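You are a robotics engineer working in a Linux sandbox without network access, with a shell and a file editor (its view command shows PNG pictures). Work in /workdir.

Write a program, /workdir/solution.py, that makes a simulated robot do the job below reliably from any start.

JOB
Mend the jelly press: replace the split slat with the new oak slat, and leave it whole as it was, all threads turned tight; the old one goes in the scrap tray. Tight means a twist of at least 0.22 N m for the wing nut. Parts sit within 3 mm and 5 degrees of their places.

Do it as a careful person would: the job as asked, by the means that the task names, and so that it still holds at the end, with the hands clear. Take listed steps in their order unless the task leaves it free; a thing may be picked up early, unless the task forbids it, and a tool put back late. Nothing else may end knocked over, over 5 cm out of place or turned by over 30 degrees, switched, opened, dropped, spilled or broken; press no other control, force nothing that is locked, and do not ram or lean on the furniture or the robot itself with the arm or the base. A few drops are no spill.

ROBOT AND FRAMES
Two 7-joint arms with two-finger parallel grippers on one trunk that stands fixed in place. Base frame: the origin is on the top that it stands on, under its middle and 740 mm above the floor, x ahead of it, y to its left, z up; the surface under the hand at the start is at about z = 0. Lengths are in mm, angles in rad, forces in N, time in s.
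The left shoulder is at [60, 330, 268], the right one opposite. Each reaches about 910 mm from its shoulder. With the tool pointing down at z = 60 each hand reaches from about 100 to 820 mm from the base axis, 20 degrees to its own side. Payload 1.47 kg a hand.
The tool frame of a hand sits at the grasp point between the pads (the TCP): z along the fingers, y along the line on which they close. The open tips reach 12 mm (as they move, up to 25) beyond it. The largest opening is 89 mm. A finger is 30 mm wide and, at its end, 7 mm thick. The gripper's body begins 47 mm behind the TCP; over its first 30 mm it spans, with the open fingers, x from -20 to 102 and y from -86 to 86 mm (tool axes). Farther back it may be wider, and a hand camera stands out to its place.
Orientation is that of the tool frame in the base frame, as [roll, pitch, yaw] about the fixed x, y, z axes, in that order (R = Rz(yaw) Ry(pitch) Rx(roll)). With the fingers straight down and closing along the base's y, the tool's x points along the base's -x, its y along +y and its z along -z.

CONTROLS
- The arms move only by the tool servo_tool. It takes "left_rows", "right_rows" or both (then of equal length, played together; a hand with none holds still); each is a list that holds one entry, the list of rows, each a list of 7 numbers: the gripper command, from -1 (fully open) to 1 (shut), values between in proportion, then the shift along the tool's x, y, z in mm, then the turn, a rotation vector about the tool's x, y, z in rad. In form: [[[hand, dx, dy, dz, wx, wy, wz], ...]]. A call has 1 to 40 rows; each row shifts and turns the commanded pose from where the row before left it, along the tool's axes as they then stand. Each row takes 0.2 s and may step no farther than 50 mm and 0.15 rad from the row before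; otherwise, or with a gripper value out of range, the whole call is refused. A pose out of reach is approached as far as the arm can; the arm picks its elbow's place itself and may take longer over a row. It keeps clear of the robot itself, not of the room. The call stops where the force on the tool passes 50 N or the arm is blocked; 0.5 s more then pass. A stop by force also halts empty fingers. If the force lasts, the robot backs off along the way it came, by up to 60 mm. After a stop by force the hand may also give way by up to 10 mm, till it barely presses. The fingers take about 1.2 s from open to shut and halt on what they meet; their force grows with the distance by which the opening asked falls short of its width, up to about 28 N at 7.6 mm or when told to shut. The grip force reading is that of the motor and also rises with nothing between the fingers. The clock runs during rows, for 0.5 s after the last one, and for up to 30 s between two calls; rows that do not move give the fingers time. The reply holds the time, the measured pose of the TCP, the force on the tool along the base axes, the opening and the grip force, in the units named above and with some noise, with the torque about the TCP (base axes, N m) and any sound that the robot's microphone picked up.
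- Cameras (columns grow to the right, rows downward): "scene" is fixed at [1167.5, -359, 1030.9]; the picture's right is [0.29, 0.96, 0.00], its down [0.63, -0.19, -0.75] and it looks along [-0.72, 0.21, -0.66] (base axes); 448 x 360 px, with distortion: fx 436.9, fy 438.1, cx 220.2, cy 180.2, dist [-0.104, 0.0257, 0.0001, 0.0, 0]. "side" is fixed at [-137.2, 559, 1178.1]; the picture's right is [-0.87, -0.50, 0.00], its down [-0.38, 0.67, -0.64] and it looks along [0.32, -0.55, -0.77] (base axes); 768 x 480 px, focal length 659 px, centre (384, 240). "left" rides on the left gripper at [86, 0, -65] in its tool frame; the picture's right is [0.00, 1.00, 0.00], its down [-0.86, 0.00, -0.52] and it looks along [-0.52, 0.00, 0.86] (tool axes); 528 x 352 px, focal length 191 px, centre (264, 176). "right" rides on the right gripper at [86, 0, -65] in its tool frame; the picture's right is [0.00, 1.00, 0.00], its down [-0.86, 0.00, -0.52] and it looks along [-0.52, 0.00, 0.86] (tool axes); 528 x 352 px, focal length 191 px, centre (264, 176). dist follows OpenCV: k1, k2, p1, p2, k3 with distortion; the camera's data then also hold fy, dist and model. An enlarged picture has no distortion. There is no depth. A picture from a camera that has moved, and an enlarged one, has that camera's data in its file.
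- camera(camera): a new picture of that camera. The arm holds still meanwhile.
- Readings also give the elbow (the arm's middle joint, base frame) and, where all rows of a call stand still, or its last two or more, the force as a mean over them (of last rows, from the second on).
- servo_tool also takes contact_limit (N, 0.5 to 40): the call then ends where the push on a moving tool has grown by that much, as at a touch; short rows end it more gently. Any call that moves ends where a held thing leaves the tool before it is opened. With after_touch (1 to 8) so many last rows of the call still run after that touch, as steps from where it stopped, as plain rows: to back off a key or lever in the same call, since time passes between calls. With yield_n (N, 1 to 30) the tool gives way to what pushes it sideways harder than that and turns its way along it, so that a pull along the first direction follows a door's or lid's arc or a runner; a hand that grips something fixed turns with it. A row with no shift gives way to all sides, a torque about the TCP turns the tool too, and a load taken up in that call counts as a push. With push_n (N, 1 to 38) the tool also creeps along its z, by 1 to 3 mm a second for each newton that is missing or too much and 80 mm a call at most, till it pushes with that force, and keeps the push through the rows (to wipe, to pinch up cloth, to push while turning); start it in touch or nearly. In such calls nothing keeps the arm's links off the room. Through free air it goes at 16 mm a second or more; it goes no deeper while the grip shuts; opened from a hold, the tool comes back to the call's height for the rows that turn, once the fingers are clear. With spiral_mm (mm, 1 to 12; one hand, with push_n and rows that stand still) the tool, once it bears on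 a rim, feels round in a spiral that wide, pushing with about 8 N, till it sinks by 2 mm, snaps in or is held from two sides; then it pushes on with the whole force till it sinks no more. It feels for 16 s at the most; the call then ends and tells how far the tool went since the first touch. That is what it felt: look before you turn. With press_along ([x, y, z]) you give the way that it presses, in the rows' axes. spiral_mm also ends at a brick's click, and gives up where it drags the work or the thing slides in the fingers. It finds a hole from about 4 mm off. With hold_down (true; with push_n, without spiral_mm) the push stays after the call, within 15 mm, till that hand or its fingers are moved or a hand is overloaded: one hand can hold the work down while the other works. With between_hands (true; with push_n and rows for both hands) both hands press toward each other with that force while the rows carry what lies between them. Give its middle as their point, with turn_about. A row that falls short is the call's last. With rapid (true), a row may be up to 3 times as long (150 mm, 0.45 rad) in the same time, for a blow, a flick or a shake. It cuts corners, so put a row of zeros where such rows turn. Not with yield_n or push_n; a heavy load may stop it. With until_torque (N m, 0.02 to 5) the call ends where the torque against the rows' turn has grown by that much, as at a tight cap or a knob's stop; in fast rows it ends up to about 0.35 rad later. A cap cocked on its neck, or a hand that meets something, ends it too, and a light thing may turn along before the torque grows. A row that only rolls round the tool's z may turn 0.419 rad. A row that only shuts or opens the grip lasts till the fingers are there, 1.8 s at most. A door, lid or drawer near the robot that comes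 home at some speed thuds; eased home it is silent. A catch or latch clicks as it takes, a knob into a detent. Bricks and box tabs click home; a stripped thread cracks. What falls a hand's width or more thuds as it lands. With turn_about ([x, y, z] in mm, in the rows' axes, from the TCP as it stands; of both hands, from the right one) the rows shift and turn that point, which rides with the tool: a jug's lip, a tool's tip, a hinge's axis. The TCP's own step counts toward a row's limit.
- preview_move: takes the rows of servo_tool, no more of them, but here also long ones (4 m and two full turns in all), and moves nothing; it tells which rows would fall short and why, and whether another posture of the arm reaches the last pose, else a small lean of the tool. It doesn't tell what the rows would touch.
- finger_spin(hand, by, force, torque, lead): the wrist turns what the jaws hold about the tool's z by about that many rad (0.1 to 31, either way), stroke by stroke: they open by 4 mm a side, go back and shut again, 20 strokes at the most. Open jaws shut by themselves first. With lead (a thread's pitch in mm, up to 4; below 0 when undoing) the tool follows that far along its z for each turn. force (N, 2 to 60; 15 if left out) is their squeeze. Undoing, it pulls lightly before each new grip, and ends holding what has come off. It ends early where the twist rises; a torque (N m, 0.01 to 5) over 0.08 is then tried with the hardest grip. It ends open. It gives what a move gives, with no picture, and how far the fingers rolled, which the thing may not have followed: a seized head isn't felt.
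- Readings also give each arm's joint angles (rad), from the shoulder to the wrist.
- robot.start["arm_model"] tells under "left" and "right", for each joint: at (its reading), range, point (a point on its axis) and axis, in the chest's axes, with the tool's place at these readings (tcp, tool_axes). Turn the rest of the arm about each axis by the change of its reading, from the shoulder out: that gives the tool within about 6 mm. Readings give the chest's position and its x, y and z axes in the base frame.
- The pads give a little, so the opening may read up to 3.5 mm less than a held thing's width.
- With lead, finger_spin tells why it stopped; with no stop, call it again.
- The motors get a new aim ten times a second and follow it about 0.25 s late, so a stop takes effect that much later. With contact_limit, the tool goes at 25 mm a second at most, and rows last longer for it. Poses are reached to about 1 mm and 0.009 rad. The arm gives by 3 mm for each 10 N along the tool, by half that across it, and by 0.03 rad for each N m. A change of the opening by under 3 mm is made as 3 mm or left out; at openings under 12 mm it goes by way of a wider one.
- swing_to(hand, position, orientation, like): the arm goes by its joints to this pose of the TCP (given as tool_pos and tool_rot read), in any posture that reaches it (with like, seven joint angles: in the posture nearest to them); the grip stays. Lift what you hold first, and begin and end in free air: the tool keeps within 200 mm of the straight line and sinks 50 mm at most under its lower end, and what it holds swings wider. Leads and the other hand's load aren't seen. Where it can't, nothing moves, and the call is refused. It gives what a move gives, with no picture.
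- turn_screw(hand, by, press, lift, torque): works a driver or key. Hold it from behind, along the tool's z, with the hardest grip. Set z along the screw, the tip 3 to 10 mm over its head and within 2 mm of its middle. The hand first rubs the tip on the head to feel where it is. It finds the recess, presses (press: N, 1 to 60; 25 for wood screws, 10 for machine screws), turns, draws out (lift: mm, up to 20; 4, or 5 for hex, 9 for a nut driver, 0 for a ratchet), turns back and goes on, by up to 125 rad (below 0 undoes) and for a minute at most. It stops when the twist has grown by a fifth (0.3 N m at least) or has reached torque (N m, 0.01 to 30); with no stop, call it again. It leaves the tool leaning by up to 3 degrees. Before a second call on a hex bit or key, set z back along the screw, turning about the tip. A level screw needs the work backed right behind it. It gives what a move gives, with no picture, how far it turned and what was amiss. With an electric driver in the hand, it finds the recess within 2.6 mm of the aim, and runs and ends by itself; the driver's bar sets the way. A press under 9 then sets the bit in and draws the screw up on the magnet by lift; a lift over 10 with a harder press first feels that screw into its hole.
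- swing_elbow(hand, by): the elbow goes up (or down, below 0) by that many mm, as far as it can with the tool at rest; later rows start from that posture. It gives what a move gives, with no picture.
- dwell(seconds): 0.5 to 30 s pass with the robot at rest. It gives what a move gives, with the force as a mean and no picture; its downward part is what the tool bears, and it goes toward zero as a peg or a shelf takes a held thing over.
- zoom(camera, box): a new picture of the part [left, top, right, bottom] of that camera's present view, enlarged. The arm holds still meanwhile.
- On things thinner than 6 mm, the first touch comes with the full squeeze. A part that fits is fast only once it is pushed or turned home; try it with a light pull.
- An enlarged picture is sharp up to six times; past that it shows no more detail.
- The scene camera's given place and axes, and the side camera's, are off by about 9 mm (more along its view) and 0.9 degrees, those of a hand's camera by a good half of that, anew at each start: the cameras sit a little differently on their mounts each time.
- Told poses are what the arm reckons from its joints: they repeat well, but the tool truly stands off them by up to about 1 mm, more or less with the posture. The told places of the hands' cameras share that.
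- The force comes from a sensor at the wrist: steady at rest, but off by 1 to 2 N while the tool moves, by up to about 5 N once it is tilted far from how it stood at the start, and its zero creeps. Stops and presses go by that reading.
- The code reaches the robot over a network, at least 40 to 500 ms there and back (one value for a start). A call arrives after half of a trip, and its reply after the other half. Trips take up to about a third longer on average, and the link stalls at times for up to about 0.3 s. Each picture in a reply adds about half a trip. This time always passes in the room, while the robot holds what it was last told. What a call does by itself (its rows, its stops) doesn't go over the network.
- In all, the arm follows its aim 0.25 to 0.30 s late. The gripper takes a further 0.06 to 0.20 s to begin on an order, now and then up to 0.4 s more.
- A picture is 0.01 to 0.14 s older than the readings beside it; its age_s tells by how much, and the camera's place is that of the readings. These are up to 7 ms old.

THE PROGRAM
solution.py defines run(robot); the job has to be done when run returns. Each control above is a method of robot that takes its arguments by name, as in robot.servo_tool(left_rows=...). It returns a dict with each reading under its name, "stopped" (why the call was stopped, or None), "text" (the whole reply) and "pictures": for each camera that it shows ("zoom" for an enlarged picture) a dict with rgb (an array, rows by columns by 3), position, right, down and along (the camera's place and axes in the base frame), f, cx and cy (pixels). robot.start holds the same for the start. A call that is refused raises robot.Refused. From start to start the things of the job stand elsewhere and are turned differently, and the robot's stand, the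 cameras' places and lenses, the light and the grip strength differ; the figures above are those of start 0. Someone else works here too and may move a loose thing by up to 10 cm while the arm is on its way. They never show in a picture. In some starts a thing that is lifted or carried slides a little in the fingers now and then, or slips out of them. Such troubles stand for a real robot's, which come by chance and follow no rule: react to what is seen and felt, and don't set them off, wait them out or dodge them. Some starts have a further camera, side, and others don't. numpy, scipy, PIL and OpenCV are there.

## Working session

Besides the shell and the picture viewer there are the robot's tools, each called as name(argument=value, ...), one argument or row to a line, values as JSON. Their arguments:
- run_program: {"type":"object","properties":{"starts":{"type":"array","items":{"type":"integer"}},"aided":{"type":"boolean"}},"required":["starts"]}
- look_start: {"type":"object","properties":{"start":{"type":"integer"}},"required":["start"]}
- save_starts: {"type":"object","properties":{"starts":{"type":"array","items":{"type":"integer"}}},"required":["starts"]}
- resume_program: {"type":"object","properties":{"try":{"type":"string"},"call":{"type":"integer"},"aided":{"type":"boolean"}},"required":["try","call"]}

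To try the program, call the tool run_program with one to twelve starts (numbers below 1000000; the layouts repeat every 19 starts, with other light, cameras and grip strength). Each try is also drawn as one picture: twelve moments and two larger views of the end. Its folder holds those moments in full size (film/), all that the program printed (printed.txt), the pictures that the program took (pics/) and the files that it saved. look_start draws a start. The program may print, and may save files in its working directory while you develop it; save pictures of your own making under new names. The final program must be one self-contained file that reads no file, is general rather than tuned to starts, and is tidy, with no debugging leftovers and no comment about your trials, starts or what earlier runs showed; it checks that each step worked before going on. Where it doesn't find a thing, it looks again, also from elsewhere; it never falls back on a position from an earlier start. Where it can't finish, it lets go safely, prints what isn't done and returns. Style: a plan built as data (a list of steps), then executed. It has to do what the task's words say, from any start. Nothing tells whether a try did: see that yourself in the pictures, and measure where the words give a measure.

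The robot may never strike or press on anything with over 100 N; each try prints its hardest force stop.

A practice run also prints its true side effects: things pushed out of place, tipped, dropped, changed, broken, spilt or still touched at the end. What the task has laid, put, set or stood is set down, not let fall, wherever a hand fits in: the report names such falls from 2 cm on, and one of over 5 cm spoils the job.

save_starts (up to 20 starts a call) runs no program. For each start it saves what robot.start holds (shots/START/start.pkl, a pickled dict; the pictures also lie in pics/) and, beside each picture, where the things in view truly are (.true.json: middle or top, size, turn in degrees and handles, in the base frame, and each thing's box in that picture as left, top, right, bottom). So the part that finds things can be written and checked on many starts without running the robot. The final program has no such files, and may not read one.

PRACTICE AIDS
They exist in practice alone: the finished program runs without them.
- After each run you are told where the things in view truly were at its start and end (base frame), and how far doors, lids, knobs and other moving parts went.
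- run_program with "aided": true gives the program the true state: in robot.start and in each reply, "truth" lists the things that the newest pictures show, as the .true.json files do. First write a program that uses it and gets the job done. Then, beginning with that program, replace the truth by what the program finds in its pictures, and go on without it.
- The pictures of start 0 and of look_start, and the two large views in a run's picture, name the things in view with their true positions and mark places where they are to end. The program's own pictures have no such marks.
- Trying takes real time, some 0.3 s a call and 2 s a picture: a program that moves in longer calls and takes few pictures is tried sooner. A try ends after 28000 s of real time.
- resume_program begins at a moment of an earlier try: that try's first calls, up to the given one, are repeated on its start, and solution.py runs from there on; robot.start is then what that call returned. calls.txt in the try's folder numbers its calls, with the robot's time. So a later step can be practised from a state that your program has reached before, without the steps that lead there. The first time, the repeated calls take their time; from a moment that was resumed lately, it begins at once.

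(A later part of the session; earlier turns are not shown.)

```bash
cd /workdir && cat build.sh && cat dev/z_debug.py && wc -l src/*.py
```

```text
#!/bin/bash
cd /workdir; cat src/[a-y]_*.py "$@" > solution.py; python -c "import solution"


# ---- development hooks
import time as _time, pickle as _pickle, sys as _sys
np.set_printoptions(precision=2,suppress=True,linewidth=250)
_log=open('log.txt','w'); _N=[0]; _J=[None]
def LOG(*a):
    print('%4d'%_N[0],*a,file=_log); _log.flush()
def _pp(T): return '%s y%.2f t%.2f'%(T[:3,3],np.degrees(yaw_of(T)),np.degrees(tilt_of(T)))
class _Robot:
    def __init__(s,r): s._r=r; s.start=r.start; s.Refused=r.Refused; s.truth=r.start.get('truth')
    def __getattr__(s,n):
        f=getattr(s._r,n)
        def call(**k):
            _N[0]+=1; r=f(**k)
            if r.get('truth'): s.truth=r['truth']
            if n=='servo_tool' and 'right_rows' in k:
                o={a:b for a,b in k.items() if 'rows' not in a}; rows=k['right_rows'][0]
                extra=[l for l in r['text'].split('\n') if not l.startswith(('stopped','left_','right_','chest','clock','left joints','right joints','head'))]
                LOG('   t%.0f'%r['clock'],'n%d'%len(rows),'g%.2f'%rows[0][0],np.array(r['right_tool_pos']),'J7 %.2f'%r['right_joint angles'][6],'F',r['right_wrist_force'],'Tz',r['right_ft_torque'][2],'w',r['right_grip_width'],o or '',(r['stopped'] or '')[:90],extra or '')
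            elif n=='preview_move': LOG('   preview',r['text'][:200])
            return r
        return call
def _draw(pictures,shape,pose,others,tag):
    for i,p in enumerate(pictures[:2]):
        im=np.clip(p.rgb,0,255).astype(np.uint8).copy(); idx=p.outline(shape,pose,others,700)
        if len(idx):
            pts,px,nr=p.trace(shape,pose,idx); w=p.edges_near(px,nr,max(.4*p.scale_at(pts.mean(0)),1))[1]
            for q,ww in zip(px,w): cv2.circle(im,tuple(np.round(q*16).astype(int)),12,(0,255,0) if ww else (0,200,255),-1,cv2.LINE_AA,4)
        cv2.putText(im,'%d %s'%(_N[0],tag),(3,15),0,.5,(255,255,0),1)
        cv2.imwrite('fit_%04d_%d.jpg'%(_N[0],i),im[...,::-1])
_best_fit=best_fit
def best_fit(pictures,shape,found,play,step,others=(),colour=None,tries=6):
    t=_time.time(); f=_best_fit(pictures,shape,found,play,step,others,colour,tries)
    fr=_sys._getframe(1); th=fr.f_locals.get('thing'); tag='%s %s %.2f'%(fr.f_code.co_name,th.name if th else '',f.share)
    d=f.pose[:3,3]-th.pose[:3,3] if th and th.local is not None else ''
    if fr.f_code.co_name=='search_fallen':
        for t in _J[0].robot.truth or ():
            if 'centre' in t and t['name'].split()[-1]==th.name.split()[-1] and (t['name']!='oak slat' or t['centre'][2]!=68): LOG('      NOW',t['name'],t['centre'],t['yaw'],t['tilt'])
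        LOG('      mid',moved(f.pose,th.kind.shape.middle))
    LOG('FIT',tag,f.count,_pp(f.pose),'d',d,'%.1fs'%(_time.time()-t))
    if f.count: _draw(pictures,shape,f.pose,others,tag)
    return f
import copyreg as _cr, io as _io, base64 as _b64
_KINDS={k:v for k,v in globals().items() if isinstance(v,Kind)}
class _P(_pickle.Pickler):
    def persistent_id(s,o):
        if isinstance(o,_Robot): return 'robot'
        if isinstance(o,Kind): return next(k for k,v in _KINDS.items() if v is o)
        if isinstance(o,type) and o.__name__ in globals() and globals()[o.__name__] is o: return 'C:'+o.__name__
class _U(_pickle.Unpickler):
    def persistent_load(s,p): return s.robot if p=='robot' else globals()[p[2:]] if p[:2]=='C:' else _KINDS[p]
_RESUME=None
_plan=plan
def plan(job):
    _J[0]=job; out=[]; first=0
    if _RESUME:
        u=_U(_io.BytesIO(_b64.b64decode(_RESUME))); u.robot=job.robot; first,n,d,nuts=u.load(); view=job.eyes.view
        job.__dict__.update(d); job.eyes.view=view; job.hand.reply=job.robot.start; _N[0]+=n
    for i,(name,action,*args) in enumerate(_plan(job)):
        def step(*a,i=i,name=name,action=action):
            LOG('=== STEP',i,name); _STEP[0]=i; _SEED[0]=int(abs(job.robot.start['right_tool_pos'][0])*1000+job.robot.start['pictures']['right']['rgb'].sum()%1000)
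            view,r1,r2=job.eyes.view,job.hand.reply,job.idle_hand.reply; job.eyes.view=job.hand.reply=job.idle_hand.reply=None
            with open('state_%02d_call%d.pkl'%(i,_N[0]),'wb') as f: _P(f).dump((i,_N[0],job.__dict__,None))
            job.eyes.view,job.hand.reply,job.idle_hand.reply=view,r1,r2
            action(*a)
            for t in job.robot.truth or ():
                if 'centre' in t and (t['name']!='oak slat' or t['tilt']):
                    key=(t['name'],tuple(t['centre']),t['yaw'],t['tilt'])
                    if key not in _SEEN: _SEEN.add(key); LOG('      TRUE',*key)
        if i>=first: out.append((name,step,*args))
    return out
_SEEN=set()
_run=run
def run(robot):
    r=_Robot(robot)
    if _RESUME:
        a=r.dwell(seconds=0.5); r.start=dict(a); r.start['pictures']=r.camera(camera='right')['pictures']
    try: _run(r)
    except Exception:
        import traceback; LOG(traceback.format_exc()); raise
    LOG('=== END')

_DROPS={}; _SHIFTS={}; _STEP=[None]; _SEED=[0]
_bring=Job.bring
def bring(self,thing,deliver):
    sh=_SHIFTS.pop(_STEP[0],None)
    if sh:
        th=getattr(self.scene,sh[0]) if sh[0] else thing; rng=np.random.default_rng(_SEED[0]+_STEP[0]); a=rng.uniform(0,6.28)
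        th.put(self.scene.grounded(shift(*(sh[1]*np.array([np.cos(a),np.sin(a)])))@th.pose@turn(z=rng.uniform(-.3,.3)))); LOG('INJECT belief shift',th.name,_pp(th.pose))
    return _bring(self,thing,deliver)
Job.bring=bring
_cross=Job.cross
def cross(self,goal):
    h=self.hand
    if self.held and _STEP[0] in _DROPS and span(h.aim,goal)>40:
        fr=_DROPS.pop(_STEP[0]); c=self.route(goal); poses=h.path(c); n0=len(h.line(h.aim,c[0])); n1=len(h.line(c[0],c[1]))
        if fr is None: fr=np.random.default_rng(_SEED[0]+_STEP[0]).uniform(.4,1.3)
        k=min(len(poses),n0+max(1,int(round(fr*n1)))); rows=h.rows(h.aim,poses[:k+1])[:38]
        rows[-1][0]=rows[-2][0]=-.4; rows.append([-.4]+[0]*6)
        h.reply=self.robot.servo_tool(right_rows=[rows]); h.aim=h.pose; LOG('INJECT drop',self.held.name,_pp(self.held.pose))
        h.play([h.aim])
    return _cross(self,goal)
Job.cross=cross
_print=print
def print(*a): LOG('PRINT',*a); _print(*a)
   91 src/a_head.py
  126 src/b_shape.py
  141 src/c_parts.py
  211 src/d_vision.py
  162 src/e_arm.py
  146 src/f_scene.py
  707 src/g_job.py
 1584 total
```

```bash
cd /workdir && cat src/g_job.py
```

```text
# ---------------------------------------------------------------- the job

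GOOD_FIT = 0.45
TRIES = 6
TIGHT = 0.42
PAD = 16.0
STROKE_OPENING = 46.0


class Job:
    def __init__(self, robot):
        self.robot = robot
        self.hand, self.idle_hand = Hand(robot, "right"), Hand(robot, "left")
        self.eyes = Eyes(robot, self.hand)
        self.scene = Scene()

    @property
    def held(self):
        return next((thing for thing in self.scene.things if thing.carrier is self.hand), None)

    # ------------------------------------------------------------ getting about

    def relief(self, margin, *without):
        return Relief(self.scene, self.scene.apart_from(self.hand, *without), margin)

    def route(self, goal):
        """The corners of a way up, across and down toward goal that keeps above the press and all loose things."""
        hand, start = self.hand, self.hand.aim
        relief, points = self.relief(14), hand_points(round(hand.width))
        if self.held:
            points = np.vstack([points, moved(self.held.local, self.held.kind.shape.skin())])
        tallest = max((thing.points[:, 2].max() for thing in self.scene.loose), default=100)

        def safe_height(pose):
            there = moved(pose, points)
            return pose[2, 3] + 20 - min(relief.headroom(there), there[:, 2].min() - tallest)

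        level = max(start[2, 3], goal[2, 3], *map(safe_height, hand.line(start, goal, 10)))
        return [raised(start, level - start[2, 3]), raised(goal, level - goal[2, 3]),
                raised(goal, max(0, safe_height(goal) - goal[2, 3]))]

    def cross(self, goal):
        """Go to goal, or to a safe height over it."""
        self.hand.follow(self.hand.path(self.route(goal)))

    def travel(self, goal):
        """Go to goal from above, feeling the last part of the way down."""
        hand = self.hand
        if span(hand.aim, goal) > 8 or angle_between(hand.aim, goal) > 0.1:
            self.cross(goal)
        if hand.aim[2, 3] <= goal[2, 3] + 1:
            hand.move(goal)
        elif hand.feel(goal, 8, 5.0):
            raise Trouble("something stood in the way")

    def can_travel(self, *poses):
        return self.hand.can_follow([*self.route(poses[0]), *poses])

    def lower(self, goal, limit=3.0, step=1.0):
        """Feel toward goal till something bears the hand twice at the same height. Tells whether it does."""
        for _ in range(4):
            height = self.hand.pose[2, 3]
            if not self.hand.feel(goal, limit, step):
                return False
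            if height - self.hand.pose[2, 3] < 1.0:
                break
        return True

    def withdraw(self):
        hand = self.hand
        hand.play(hand.line(hand.aim, raised(hand.aim, max(0, 330 - hand.aim[2, 3]))))

    # ------------------------------------------------------------ finding things

    def look_at(self, points, wrist, height=300):
        """A picture of the points from above."""
        self.cross(self.hand.vantage(points.mean(0), height, wrist))
        return self.eyes.picture(points, 20)

    def fit_near(self, thing, pictures, play, reach=12.0):
        """Fit the thing, with what rides on it, near where it is thought to be."""
        shape, others, kind = self.scene.body(thing), self.scene.apart_from(thing), thing.kind
        play = play if kind.looks else (*play[:5], 1e-6)
        fit = best_fit(pictures, shape, [(0, thing.pose)], play, 2.0, others, kind.colour)
        if fit.share < 0.62:
            step, pivot = max(reach / 6, 1.0), shift(*thing.middle)
            ways = turns(moved(inverse(pivot) @ thing.pose, shape.points), step, 1.0 if kind.looks else 0)
            found = scan(pictures, shape, [pivot @ way @ inverse(pivot) @ thing.pose for way in ways],
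                         grid(reach, step), step)
            fit = max(fit, best_fit(pictures, shape, found, play, step, others, kind.colour, 3), key=lambda f: f.share)
        return fit

    def spot(self, thing, pictures):
        """Update the thing's pose if the pictures show it about where it was. Tells whether they do."""
        grounded = self.scene.grounded(thing.pose)
        if thing in self.scene.loose and tilt_of(thing.pose) < 0.05 and abs(grounded[2, 3] - thing.pose[2, 3]) < 2.5:
            thing.put(grounded)
        fit = self.fit_near(thing, pictures, NEARLY_LEVEL)
        if fit.share >= GOOD_FIT:
            thing.update(fit.pose)
        return fit.share >= GOOD_FIT

    def candidates(self, thing, shape, pictures, places, step, rests=((0, 0),)):
        """(score, pose) for the shape lying on the ground within 70 mm of the places."""
        scene, found = self.scene, []
        twins = [other.middle[:2] for other in scene.things if other is not thing and other.local is not None
                 and other.kind.shape is thing.kind.shape]
        for place in places:
            origin = np.r_[place[:2], scene.ground(place)]
            spots = origin + grid(70, step)
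            spots[:, 2] = scene.ground(spots)
            for twin in twins:
                spots = spots[np.linalg.norm(spots[:, :2] - twin, axis=1) > 18]
            seen = [picture.read(picture.rgb, picture.project(spots + 10 * UP)[None])[0] for picture in pictures]
            if np.count_nonzero(thing.kind.colour(np.concatenate(seen))) <= 3:
                continue
            for tilt, spin in rests:
                rest = shape.resting(tilt, spin)
                ways = turns(moved(rest, shape.points), step, 2 * np.pi if tilt else np.pi * bool(thing.kind.looks))
                found += scan(pictures, shape, [shift(*origin) @ way @ rest for way in ways], spots - origin, step)
        return found

    def search(self, thing, pictures, places, step, shape=None):
        """The best fit of the thing standing upright near the places."""
        shape = shape or self.scene.body(thing)
        found = self.candidates(thing, shape, pictures, places, step)
        return best_fit(pictures, shape, found, ON_LEVEL, step, self.scene.apart_from(thing), thing.kind.colour)

    def search_fallen(self, thing, pictures, places):
        """The best fit of a part that may lie any way near the places, or may have come down on its seat."""
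        scene, kind = self.scene, thing.kind
        step = 2.5 if kind is NUT else 3.5
        found = self.candidates(thing, kind.shape, pictures, places, step, kind.rests)
        if thing in scene.seats:
            offsets = np.vstack([grid(14, step) + height * UP for height in np.arange(0, 40, 4)])
            ways = turns(kind.shape.points, step, np.pi if kind is NUT else 0)
            found += scan(pictures, kind.shape, [scene.seat_of(thing) @ way for way in ways], offsets, step)
        return best_fit(pictures, kind.shape, found, FREE, step, scene.apart_from(thing), kind.colour, 14)

    def find(self, thing, everywhere=True):
        """Look for the thing where it was, then round about, then all over the table. Tells whether it was found."""
        scene, last = self.scene, thing.middle
        if self.spot(thing, [self.look_at(thing.points, 0.0)]):
            return True
        areas = sorted(moved(scene.board.pose, grid(BOARD_HALF + 50, 250)), key=lambda area: np.linalg.norm(area - last))
        for round_, area in enumerate([last, last, *areas * everywhere]):
            places, corners = (np.c_[area[:2] + oblong(half, half), np.full(4, BOARD_TOP)] for half in (60, 120))
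            pictures = [self.look_at(corners, wrist) for wrist in ((-1.6, 1.5) if round_ % 2 else (0.0, -2.6))]
            if thing.kind.grips:
                fit = self.search_fallen(thing, pictures, places)
            else:
                fit = self.search(thing, pictures, places, 3 if thing is scene.holder else 6)
            if fit.share > GOOD_FIT + 0.05 * bool(thing.kind.grips) and fit.count > 80:
                seated = thing in scene.seats and span(fit.pose, scene.seat_of(thing)) < 3 and tilt_of(fit.pose) < 0.1
                thing.put(thing.pose, scene.base if seated else None)
                thing.update(fit.pose)
                return True
        return False

    def require(self, thing):
        if not self.find(thing):
            raise Lost(f"the {thing.name} was not found")

    def review(self, thing):
        """After a mishap, back off and see anew where everything is."""
        if not self.held:
            self.hand.grip(thing.grip.opening)
        self.withdraw()
        for needed in (self.scene.base, thing):
            if needed is not self.held:
                self.require(needed)
        for other in self.scene.loose:
            if other is not thing:
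                self.find(other, everywhere=False)

    def overview(self, round_):
        """Two pictures that cover the table, taken from other places in each round."""
        pictures = []
        for place in ([(300, 80), (300, -260)], [(380, -120), (300, 200)], [(240, -60), (380, -380)])[round_]:
            self.withdraw()
            self.hand.move(self.hand.vantage(place, 430, (-2.4, 2.4, 0.0)[round_]))
            pictures.append(self.eyes.picture())
        return pictures

    def survey(self):
        """Find the board and the press, and calibrate the camera on the press."""
        scene = self.scene
        self.idle_hand.move(pointing((260, 520, 450), 0))
        self.hand.grip(FULL_OPENING)
        for round_ in range(3):
            pictures = self.overview(round_)
            ways = [standing(320, -30, 0, -np.pi / 2) @ way for way in turns(BOARD.shape.points, 12, np.pi / 2)]
            found = scan(pictures, BOARD.shape, ways, grid((150, 220), 12), 12)
            board = best_fit(pictures, BOARD.shape, found, ON_LEVEL, 12)
            scene.board.put(board.pose)
            press = self.search(scene.base, pictures, moved(board.pose, grid(BOARD_HALF - 20, 130)), 10)
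            if min(board.share, press.share) > 0.25:
                scene.base.put(standing(*press.pose[:3, 3], wrap(yaw_of(press.pose) + np.pi / 2, np.pi) - np.pi / 2))
                if self.calibrate(pictures):
                    scene.board.put(refine(pictures, BOARD.shape, board.pose, ON_LEVEL, scene.apart_from(),
                                           (16, 10, 6, 3, 2, 1)).pose)
                    return
            scene.base.put(None)
        raise Trouble("the press was not found")

    def calibrate(self, overview):
        """Find the camera's true mount from views of the press all round. Tells whether they agree."""
        base = self.scene.base
        press, pictures, fits = self.scene.body(base), [], []
        for wrist in (-2.35, -0.8, 0.8, 2.35):
            picture = self.look_at(moved(base.pose, press.points), wrist, 320)
            found = scan([picture], press, [base.pose @ way for way in turns(press.points, 3, 0.25)], grid(30, 3), 3)
            pictures.append(picture)
            fits.append(best_fit([picture], press, found, (20, 20, 8, 1e-5, 1e-5, 0.3), 3, tries=2).pose)
        # Each view puts the press off by the camera's shift, as that camera is turned.
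        slopes = np.vstack([*(np.c_[np.eye(3), -picture.camera[:3, :3]] for picture in pictures), [0, 0, 1, 0, 0, 0]])
        solution = np.linalg.lstsq(slopes, np.r_[np.ravel([pose[:3, 3] for pose in fits]), BOARD_TOP], rcond=None)[0]
        for picture in pictures + overview:
            picture.camera = picture.told @ self.eyes.mount @ shift(*solution[3:])
        guess = standing(*solution[:3], np.median([yaw_of(pose) for pose in fits]))
        (pose,), mount = adjust(pictures + overview, [(press, guess)], [(20, 20, 1e-3, 0.005, 0.005, 0.3)],
                                (3, 2, 1.5, 1, 0.7, 0.5), calibrate=True)
        agree = min(judge([picture], press, pose).share for picture in pictures) > GOOD_FIT
        if agree:
            self.eyes.mount = mount
            base.put(pose)
        return agree

    def find_tray(self):
        scene = self.scene
        for round_ in (1, 0, 2):
            fit = self.search(scene.tray, self.overview(round_), moved(scene.board.pose, grid(BOARD_HALF + 110, 130)), 8)
            if fit.share > GOOD_FIT:
                return scene.tray.put(fit.pose)
        raise Trouble("the scrap tray was not found")

    def find_new_slat(self):
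        """The new slat stands in a holder somewhere on the board."""
        scene = self.scene
        both = Shape.joined([(SLAT_SHAPE, np.eye(4)), (HOLDER.shape, np.eye(4))])
        for wrist, along in itertools.product((2.2, -1.9, 0.8, -0.6), (170, -170)):
            places = moved(scene.board.pose, grid((130, 70), 130) + [along, 0, 0])
            picture = self.look_at(np.concatenate([places + offset for offset in grid(50, 50)]), wrist, 330)
            fit = self.search(scene.new_slat, [picture], places, 3, both)
            if fit.share > 0.52 and fit.count > 100:
                scene.new_slat.put(fit.pose)
                return scene.holder.put(fit.pose)
        raise Trouble("the new slat was not found")

    def find_split_slat(self):
        """The split slat is the grey one among the oak ones."""
        scene = self.scene
        for wrist in (-2.0, 1.0, -0.5, 2.5):
            picture = self.look_at(np.concatenate([slat.points for slat in scene.slats]), wrist, 290)
            if not self.spot(scene.base, [picture]):
                self.require(scene.base)
                continue
            colours = [picture.colours(SLAT_SHAPE, slat.pose, scene.apart_from(slat)) for slat in scene.slats]
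            warmth = [np.median((rgb[:, 0] + 5) / (rgb[:, 2] + 5)) if len(rgb) else np.inf for rgb in colours]
            greyest, second = np.argsort(warmth)[:2]
            if warmth[greyest] < 0.85 * warmth[second]:
                slat = scene.slats.pop(greyest)
                scene.things.remove(slat)
                scene.seats[scene.new_slat] = scene.seats[scene.split_slat] = scene.seats.pop(slat)
                return scene.split_slat.put(slat.pose, scene.base)
        raise Trouble("no slat looked split")

    # ------------------------------------------------------------ taking things

    def best_way(self, thing, pose, grasp):
        """The least turn that leaves the thing, at pose in the press, looking the same and gives the hand room."""
        relief, points = self.relief(4, thing), hand_points(thing.grip.opening)

        def cost(way):
            tool = pose @ way @ grasp
            return (np.linalg.norm(rotvec(way)) + 50 * (not self.hand.reaches(tool))
                    + max(0, -relief.headroom(moved(tool, points[points[:, 2] < -30]))))
        return min(thing.likenesses(), key=cost)

    def grips_for(self, thing):
        """(grip, askew) for a loose thing as it lies: the plainest and roomiest first."""
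        relief, floor, options = self.relief(3, thing), thing.points[:, 2].min(), []
        for grip, way in itertools.product(thing.kind.grips, thing.likenesses()):
            for lean in {sign * lean for lean in grip.leans for sign in (-1, 1)}:
< truncated lines 285-410 >
...part), part.pose))
            room += [part.points, moved(part.pose @ part.grip.pose, hand_points(part.grip.opening))]
        for part in parts:
            part.put(scene.seat_of(part), scene.base)
        return np.vstack([np.empty((0, 3)), *room])

    def parking_places(self, thing):
        """Poses on the board or beside it where thing and hand have room and the ground is flat: the nearest first."""
        scene, hand, usual = self.scene, self.hand, thing.kind.grips[0]
        others, outline = scene.apart_from(hand, thing), thing.kind.shape.skin(200)
        grips = [thing.grip, usual] if thing.askew else [thing.grip]
        room = np.vstack([outline, *(moved(grip.pose, hand_points(grip.opening)) for grip in grips)])
        foot = np.linalg.norm(outline[outline[:, 2] < 3, :2], axis=1).max()
        places = moved(scene.board.pose, grid(BOARD_HALF + 190 - foot, 12))
        places[:, 2] = scene.ground(places)
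        places = places[(np.abs(scene.beyond_board(places)) > foot + 10) & (places[:, 0] > 150)]
        cost = np.linalg.norm(places[:, :2] - thing.pose[:2, 3], axis=1) + 40 * (scene.beyond_board(places) > 0)
        yaw = split_yaw(thing.pose @ thing.grip.pose)[0] - split_yaw(thing.grip.pose)[0]
        options = sorted((cost[k] + 13 * abs(j), k, j) for k in range(len(places)) for j in range(-6, 6))
        kept, offered = cKDTree(self.room_to_keep(thing)), []
        for margin, farthest, gap in ((20, 600, 25), (14, 640, 22), (8, 655, 15), (6, 665, -1)):
            relief = Relief(scene, others, margin)
            open_ground = relief.under(places) <= places[:, 2] + 1
            for _, k, j in options:
                if not open_ground[k]:
                    continue
                pose = standing(*places[k], yaw + j * np.pi / 6)
                tool = pose @ thing.grip.pose
                if (hand.reaches(tool, 250, farthest) and abs(hand.wrist_angle(tool)) < 2.5
                        and tool[0, 3] > 150 and self.idle_hand.distance(tool) > 210
                        and relief.admits(moved(pose, room), pose[2, 3])
                        and kept.query(moved(pose, outline))[0].min() > gap
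                        and all(span(pose, other) > 40 or angle_between(pose, other) > 1 for other in offered)):
                    offered.append(pose)
                    yield pose

    def park(self, thing):
        """Stand the held thing on free ground."""
        places = itertools.islice(self.parking_places(thing), 20)
        pose = next((pose for pose in places if self.can_travel(pose @ inverse(thing.local))), None)
        if pose is None:
            raise Trouble(f"there is no room for the {thing.name}")
        self.cross(pose @ inverse(thing.local))
        self.measure_held(thing)
        pose = pose @ turn(z=yaw_of(inverse(pose) @ thing.pose))
        tool = pose @ inverse(thing.local)
        self.travel(raised(tool, 12))
        if not self.lower(raised(tool, -6), step=1.5):
            raise Trouble(f"nothing bore the {thing.name}")
        self.release(thing)
        thing.put(pose)
        if not self.spot(thing, [self.eyes.picture(thing.points)]):
            raise Trouble(f"the {thing.name} did not stay where it was put")

    def tray_poses(self):
        """Tool poses that lay a slat, held by its top, into the tray: the best first."""
        tray, relief = self.scene.tray, self.relief(10, self.scene.tray, self.scene.split_slat)
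        options = []
        for angle in np.arange(24) * np.pi / 12:
            slat = tray.pose @ turn(z=angle) @ shift(-35, 0, TRAY_FLOOR + 10) @ turn(y=deg(68))
            tool = slat @ SLAT.grips[0].pose
            heading = np.arctan2(tool[1, 2], tool[0, 2]) - self.hand.bearing(tool)
            room = relief.headroom(moved(tool, hand_points(24)))
            options.append((abs(wrap(heading - 0.7)) + abs(np.sin(angle)) + max(0, 4 - room), tool))
        return [tool for cost, tool in sorted(options, key=lambda option: option[0]) if cost < 6]

    def scrap(self, slat):
        """Lay the held slat in the tray."""
        scene, hand = self.scene, self.hand
        if not self.spot(scene.tray, [self.look_at(scene.tray.points, -1.2, 230)]):
            self.require(scene.tray)
        self.measure_held(slat)
        slide = inverse(slat.local @ slat.grip.pose)[2, 3]
        tools = (tool @ shift(z=slide) for tool in self.tray_poses())
        tool = next((tool for tool in tools if self.can_travel(raised(tool, -10))), None)
        if tool is None:
            raise Trouble("the hand cannot get into the tray")
        self.travel(raised(tool, 15))
        if not self.lower(raised(tool, -12)):
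            raise Trouble("the tray's floor was not felt")
        slat.put(slat.pose)
        hand.grip(13)
        hand.grip(24)
        hand.move(raised(hand.aim, 140), 20)
        fit = self.search_fallen(slat, [self.look_at(scene.tray.points, wrist, 200) for wrist in (-1.2, 0.4)],
                                 [scene.tray.pose[:3, 3]])
        if fit.share > GOOD_FIT:
            slat.put(fit.pose)
        if fit.share <= GOOD_FIT or not scene.in_tray(slat):
            raise Trouble(f"the {slat.name} was not seen in the tray")

    # ------------------------------------------------------------ putting things in their seats

    def aim_at(self, thing, seat):
        """From just above the seat, measure where the press stands and how the thing is held."""
        scene, base = self.scene, self.scene.base
        if not self.spot(base, [self.eyes.picture(base.points)]):
            raise Trouble("the press was not where it had been")
        picture = self.eyes.picture(np.vstack([thing.points, moved(base.pose @ seat, 5 * UP)]), 15)
        self.measure_held(thing, picture)
        if thing.kind is NUT:
            stud = BASE.shape.around(seat[:3, 3], 12)
            others = [*scene.apart_from(base), (YOKE.shape, scene.yoke.pose)]
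            fit = refine([picture], stud, base.pose, (2, 2, 0.3, 1e-5, 1e-5, 1e-5), others)
            if fit.share >= GOOD_FIT:
                base.put(fit.pose)

    def insert(self, thing, seat):
        """Bring the held thing down into its seat. Where it meets the rim, try the likeliest place not yet tried."""
        base, hand, (_, hover, depth, slack) = self.scene.base, self.hand, thing.kind.fitting
        seat = seat @ self.best_way(thing, base.pose @ seat, inverse(thing.local))

        def tool(height, offset=(0, 0, 0)):
            return base.pose @ seat @ shift(*offset) @ shift(z=height) @ inverse(thing.local)

        def place():
            return (inverse(base.pose @ seat) @ thing.pose)[:3, 3]

        self.travel(tool(hover))
        self.aim_at(thing, seat)
        hand.trim(1.0)
        hand.move(tool(hover - 2))
        if hand.feel(tool(depth + 4), 4, 3.0):
            self.measure_held(thing)
        offsets = grid(4 * slack, slack / 3)
        covers = np.exp(-(np.linalg.norm(offsets - offsets[:, None], axis=2) / slack) ** 4)
        chance = 1 / (1 + (np.linalg.norm(offsets, axis=1) / slack) ** 2) ** 2
        for attempt in range(20):
            offset = offsets[np.argmax(covers @ chance)]
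            hand.trim(0.5)
            hand.move(tool(depth + 3, offset))
            self.lower(tool(-4, offset))
            if place()[2] > 1.5 and (attempt % 3 == 1 or abs(place()[2] - depth) > 1.5):
                self.measure_held(thing)
            if 1.5 < place()[2] < depth - 2:
                self.lower(tool(-4, offset), 8)
            if place()[2] < 1.5:
                return self.release(thing, base)
            chance *= 1 - 0.85 * np.exp(-(np.linalg.norm((offsets - place())[:, :2], axis=1) / slack) ** 4)
        hand.move(tool(hover))
        raise Trouble(f"the {thing.name} would not go into its place")

    def check_seated(self, thing, picture):
        seat = self.scene.seat_of(thing)
        thing.put(seat @ turn(z=yaw_of(inverse(seat) @ thing.pose)), self.scene.base)
        fit = self.fit_near(thing, [picture], IN_SEAT, 3)
        miss = inverse(thing.pose) @ fit.pose
        if fit.share < GOOD_FIT or np.linalg.norm(miss[:3, 3]) > 2.8 or tilt_of(miss) > deg(4):
            raise Trouble(f"the {thing.name} does not sit in its place")
        thing.put(thing.pose @ turn(z=yaw_of(miss)), self.scene.base)

    def refit(self, thing):
        self.insert(thing, self.scene.seats[thing])
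        self.check_seated(thing, self.eyes.picture(thing.points))

    # ------------------------------------------------------------ the wing nuts

    def start_strokes(self, nut, way):
        """Bring the fingers round the nut so that the wrist has room for half a turn that way (1 undoes)."""
        hand = self.hand
        self.locate(nut)
        hand.grip(STROKE_OPENING)
        tool = nut.pose @ nut.grip.pose
        middle = wrap(hand.wrist_angle(tool) - way * np.pi / 2, np.pi)
        wrist = np.clip(middle, np.pi / 2 - WRIST_LIMIT, WRIST_LIMIT - np.pi / 2) + way * np.pi / 2
        tool = tool @ turn(z=wrist - hand.wrist_angle(tool))
        hand.roll(hand.wrist_angle(hand.aim) - wrist)
        self.close_in(nut, tool)
        return tool

    def stroke_back(self, tool):
        hand = self.hand
        hand.grip(STROKE_OPENING)
        hand.follow(hand.rolled(hand.wrist + wrap(hand.wrist_angle(hand.aim) - hand.wrist) - hand.wrist_angle(tool)))
        hand.settle(tool, 1.0)

    def unscrew(self, nut):
        """Turn the nut back by half turns till it comes away at a light pull."""
        hand, base = self.hand, self.scene.base
        tool = self.start_strokes(nut, 1)
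        for _ in range(24):
            self.squeeze(nut)
            if hand.roll(np.pi, THREAD_PITCH / 2):
                raise Trouble(f"the {nut.name} would not turn")
            tool = raised(tool, THREAD_PITCH / 2)
            nut.put(raised(nut.pose, THREAD_PITCH / 2), base)
            if nut.local[2, 3] > self.scene.seats[nut][2, 3] + THREAD_LENGTH - 2:
                end = hand.aim
                if not hand.feel(raised(end, 4), 3, 1.0):
                    nut.put(hand.pose @ inverse(nut.grip.pose))
                    self.hold(nut)
                    return hand.move(raised(hand.aim, 12), 6)
                hand.move(end)
            self.stroke_back(tool)
        raise Trouble(f"the {nut.name} did not come off")

    def screw_on(self, nut):
        """Set the held nut on its stud and turn it down till it is tight."""
        stud = self.scene.seat_of(nut)
        tool = pointing(stud[:3, 3], self.hand.bearing(stud) - np.pi / 2)
        self.insert(nut, self.scene.seats[nut] @ standing(0, 0, THREAD_LENGTH, yaw_of(tool @ nut.local) - yaw_of(stud)))
        self.tighten(nut)
        self.check_seated(nut, self.eyes.picture(nut.points))

    def tighten(self, nut):
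        hand, base, seat = self.hand, self.scene.base, self.scene.seats[nut]
        tool = self.start_strokes(nut, -1)
        for _ in range(24):
            zero = hand.twist
            self.squeeze(nut)
            if hand.roll(-np.pi, -THREAD_PITCH / 2, 0.25, until_torque=0.15):
                firm = 0
                while firm < 2 and hand.wrist < WRIST_LIMIT + 0.08 and not hand.roll(-0.05):
                    firm += hand.twist - zero > TIGHT
                if firm == 2:
                    nut.put(nut.pose @ turn(z=yaw_of(hand.pose @ DOWN) - yaw_of(nut.pose) + deg(20)), base)
                    hand.grip(STROKE_OPENING)
                    return hand.move(raised(hand.aim, 50), 10)
            sink = np.clip(nut.local[2, 3] - seat[2, 3], 0, THREAD_PITCH / 2)
            tool = raised(tool, -sink)
            nut.put(raised(nut.pose, -sink), base)
            self.stroke_back(tool)
        raise Trouble(f"the {nut.name} did not come tight")

    # ------------------------------------------------------------ steps

    def bring(self, thing, deliver):
        """Fetch the thing and deliver it. Where something goes wrong, look round and start over."""
        scene = self.scene
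        for attempt in range(TRIES):
            try:
                if attempt:
                    self.review(thing)
                if not (thing is scene.split_slat and thing in scene.loose and scene.in_tray(thing)):
                    self.fetch(thing)
                    deliver(thing)
                return
            except (Trouble, self.robot.Refused) as trouble:
                print(f"{thing.name}: {trouble}")
                if isinstance(trouble, Dropped):
                    thing.put(scene.grounded(thing.pose))
        raise Trouble(f"the {thing.name} could not be brought")

    def inspect(self):
        """Look the mended press over."""
        scene = self.scene
        picture = self.look_at(scene.base.points, -1.0, 320)
        if not self.spot(scene.base, [picture]):
            raise Trouble("the press does not look whole")

    def finish(self):
        """Set down whatever is still held, and take the hand clear."""
        hand, thing = self.hand, self.held
        with contextlib.suppress(Trouble, self.robot.Refused):
            if thing:
                self.park(thing)
        with contextlib.suppress(Trouble, self.robot.Refused):
            if hand.least_width:
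                self.lower(raised(hand.aim, -hand.aim[2, 3]), 5, 5.0)
        hand.grip(max(hand.opening, hand.width + 20 * (hand.opening == 0)))
        self.withdraw()


def plan(job):
    """The steps, each as its name, an action and what that acts on."""
    scene = job.scene
    first, second = scene.nuts
    return [
        ("find the press", job.survey),
        ("find the scrap tray", job.find_tray),
        ("find the new slat", job.find_new_slat),
        ("take off the first wing nut", job.bring, first, job.park),
        ("take off the second wing nut", job.bring, second, job.park),
        ("take off the yoke", job.bring, scene.yoke, job.park),
        ("take off the collar", job.bring, scene.collar, job.park),
        ("take off the hoop", job.bring, scene.hoop, job.park),
        ("find the split slat", job.find_split_slat),
        ("lay the split slat in the scrap tray", job.bring, scene.split_slat, job.scrap),
        ("put in the new slat", job.bring, scene.new_slat, job.refit),
        ("put the hoop back", job.bring, scene.hoop, job.refit),
        ("put the collar back", job.bring, scene.collar, job.refit),
        ("put the yoke back", job.bring, scene.yoke, job.refit),
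        ("screw the second wing nut on tight", job.bring, second, job.screw_on),
        ("screw the first wing nut on tight", job.bring, first, job.screw_on),
        ("look the press over", job.inspect),
    ]


def run(robot):
    job = Job(robot)
    steps = plan(job)
    for index, (name, action, *arguments) in enumerate(steps):
        try:
            action(*arguments)
        except (Trouble, Lost, robot.Refused) as trouble:
            print(f"Stopped: {trouble}. Not done: " + "; ".join(step[0] for step in steps[index:]))
            break
    job.finish()
```

```bash
cd /workdir && sed -n 280,415p src/g_job.py
```

```text
    def grips_for(self, thing):
        """(grip, askew) for a loose thing as it lies: the plainest and roomiest first."""
        relief, floor, options = self.relief(3, thing), thing.points[:, 2].min(), []
        for grip, way in itertools.product(thing.kind.grips, thing.likenesses()):
            for lean in {sign * lean for lean in grip.leans for sign in (-1, 1)}:
                tool = thing.pose @ way @ grip.pose @ shift(z=PAD) @ turn(y=deg(lean)) @ shift(z=-PAD)
                lift = max(0, floor + 1 - moved(tool, hand_points(grip.width))[:, 2].min())
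                tool, askew = raised(tool, lift), grip is not thing.kind.grips[0] or lean != 0 or lift > 3
                grasp, tilt = inverse(thing.pose) @ tool, tilt_of(tool @ DOWN)
                if lift < 18 and tilt < deg(62) and moved(grasp, hand_points(grip.width))[:, 2].min() > 0:
                    room = min(relief.headroom(moved(tool @ shift(z=-back), hand_points(grip.opening)))
                               for back in (0, 25, 50))
                    cost = (3 * askew + 3 * tilt + 4 * askew * abs(tool[2, 1]) + max(0, -1 - room)
                            + 0.3 * angle_between(grasp, thing.grip.pose) + 20 * (not self.hand.reaches(tool)))
                    options.append((cost, grip._replace(pose=grasp), askew))
        return [option[1:] for option in sorted(options, key=lambda option: option[0])]

    def choose_grip(self, thing):
        if thing.carrier is self.scene.base:
            usual = thing.kind.grips[0] if thing.askew else thing.grip
            thing.grip = usual._replace(pose=self.best_way(thing, thing.pose, usual.pose) @ usual.pose)
            thing.askew = False
            return
        for grip, askew in self.grips_for(thing)[:12]:
            tool = thing.pose @ grip.pose
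            if self.can_travel(tool @ shift(z=-50), tool):
                thing.grip, thing.askew = grip, askew
                return
        raise Trouble(f"the hand cannot get at the {thing.name}")

    def standoff(self, thing, height):
        """The pose on the way in to the chosen grip from which the tool is so high over the thing."""
        tool = thing.pose @ thing.grip.pose
        return tool @ shift(z=-max(thing.points[:, 2].max() + height - tool[2, 3], height / 2))

    def locate(self, thing):
        """Bring the open hand over the thing and see exactly how it stands."""
        for _ in range(3):
            self.choose_grip(thing)
            self.hand.grip(thing.grip.opening)
            self.travel(self.standoff(thing, 50))
            expected = thing.pose
            if not self.spot(thing, [self.eyes.picture(thing.points)]):
                break
            if span(expected, thing.pose) < 4 and angle_between(expected, thing.pose) < 0.5:
                return
        raise Trouble(f"the {thing.name} was not where it had been")

    def close_in(self, thing, tool):
        """From its standoff, bring the open fingers round the thing."""
        clear = tool @ shift(z=(inverse(tool) @ self.standoff(thing, 30))[2, 3])
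        self.hand.settle(clear)
        if self.hand.feel(tool, 5, 3.0) and np.linalg.norm((tool - self.hand.pose)[:3, 3]) > 2.5:
            self.hand.move(clear)
            raise Trouble(f"the fingers met something beside the {thing.name}")

    def squeeze(self, thing):
        hand, opening = self.hand, self.hand.opening
        hand.grip(0)
        if abs(hand.width - thing.grip.width) > 2.5:
            hand.grip(opening)
            raise Trouble(f"the fingers missed the {thing.name}")

    def hold(self, thing):
        """The thing rides with the hand from now on; the pads have centred it between them."""
        thing.put(thing.pose, self.hand)
        thing.local = shift(y=-moved(thing.local @ thing.grip.pose, PAD * UP)[1]) @ thing.local
        self.hand.least_width = 2.0

    def take(self, thing):
        carrier = thing.carrier
        self.locate(thing)
        self.close_in(thing, thing.pose @ thing.grip.pose)
        self.squeeze(thing)
        self.hold(thing)
        for _ in range(3):
            if not self.hand.feel(raised(self.hand.aim, 28), 15):
                return
        self.release(thing, carrier)
        raise Trouble(f"the {thing.name} would not come out")

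    def fetch(self, thing):
        """Get the thing into the hand by its usual grip. Any other grip only serves to stand it in the open."""
        for _ in range(3):
            if self.held is thing:
                self.park(thing)
            if thing.kind is NUT and thing.carrier is self.scene.base:
                self.unscrew(thing)
            else:
                self.take(thing)
            if not thing.askew:
                return
        raise Trouble(f"there was no good grip on the {thing.name}")

    def measure_held(self, thing, picture=None):
        """See how the thing sits in the fingers now: it may have slid or swung in them."""
        picture = picture or self.eyes.picture(thing.points, 25 if thing.askew else 15)
        shape, slides = thing.kind.shape, np.outer(np.arange(-16, 4), UP)
        poses, play = [thing.pose], thing.kind.fitting.play
        if thing.askew:
            pads = self.hand.pose @ shift(z=PAD)
            poses = [pads @ turn(y=swing) @ inverse(pads) @ thing.pose for swing in np.linspace(-0.8, 0.8, 41)]
            play = (2, 2, 3, 0.1, 0.1, 0.1)
        if thing.kind is NUT:
            poses = [pose @ way for pose in poses for way in turns(shape.points, 1.5, 0.9)]
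        found = [(1, thing.pose), *scan([picture], shape, poses, slides, 1.3)]
        fit = best_fit([picture], shape, found, play, 1.5, self.scene.apart_from(thing), tries=4)
        if fit.share >= GOOD_FIT:
            thing.put(fit.pose, self.hand)

    def release(self, thing, carrier=None):
        hand = self.hand
        thing.put(thing.pose, carrier)
        hand.grip(hand.width + 6)
        hand.grip(thing.grip.opening)
        hand.move(hand.aim @ shift(z=-30), 10)
        hand.move(raised(hand.aim, 20))

    # ------------------------------------------------------------ putting things down

    def room_to_keep(self, thing):
        """Points that later steps need clear of the thing: the ways to tray and new slat, the bigger parts' places."""
        scene, slat = self.scene, self.scene.new_slat
        if slat not in scene.loose:
            return np.empty((0, 3))
        tools = [*self.tray_poses()[:1], *(slat.pose @ grip.pose for grip, _ in self.grips_for(slat)[:1])]
        room = [moved(raised(tool, height), hand_points(24)) for tool in tools for height in (0, 60)]
        parts = [scene.yoke, scene.collar, scene.hoop] if thing.kind is NUT else []
        for part in parts:
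            self.choose_grip(part)
            part.put(next(self.parking_places(part), part.pose))
            room += [part.points, moved(part.pose @ part.grip.pose, hand_points(part.grip.opening))]
        for part in parts:
            part.put(scene.seat_of(part), scene.base)
        return np.vstack([np.empty((0, 3)), *room])
```

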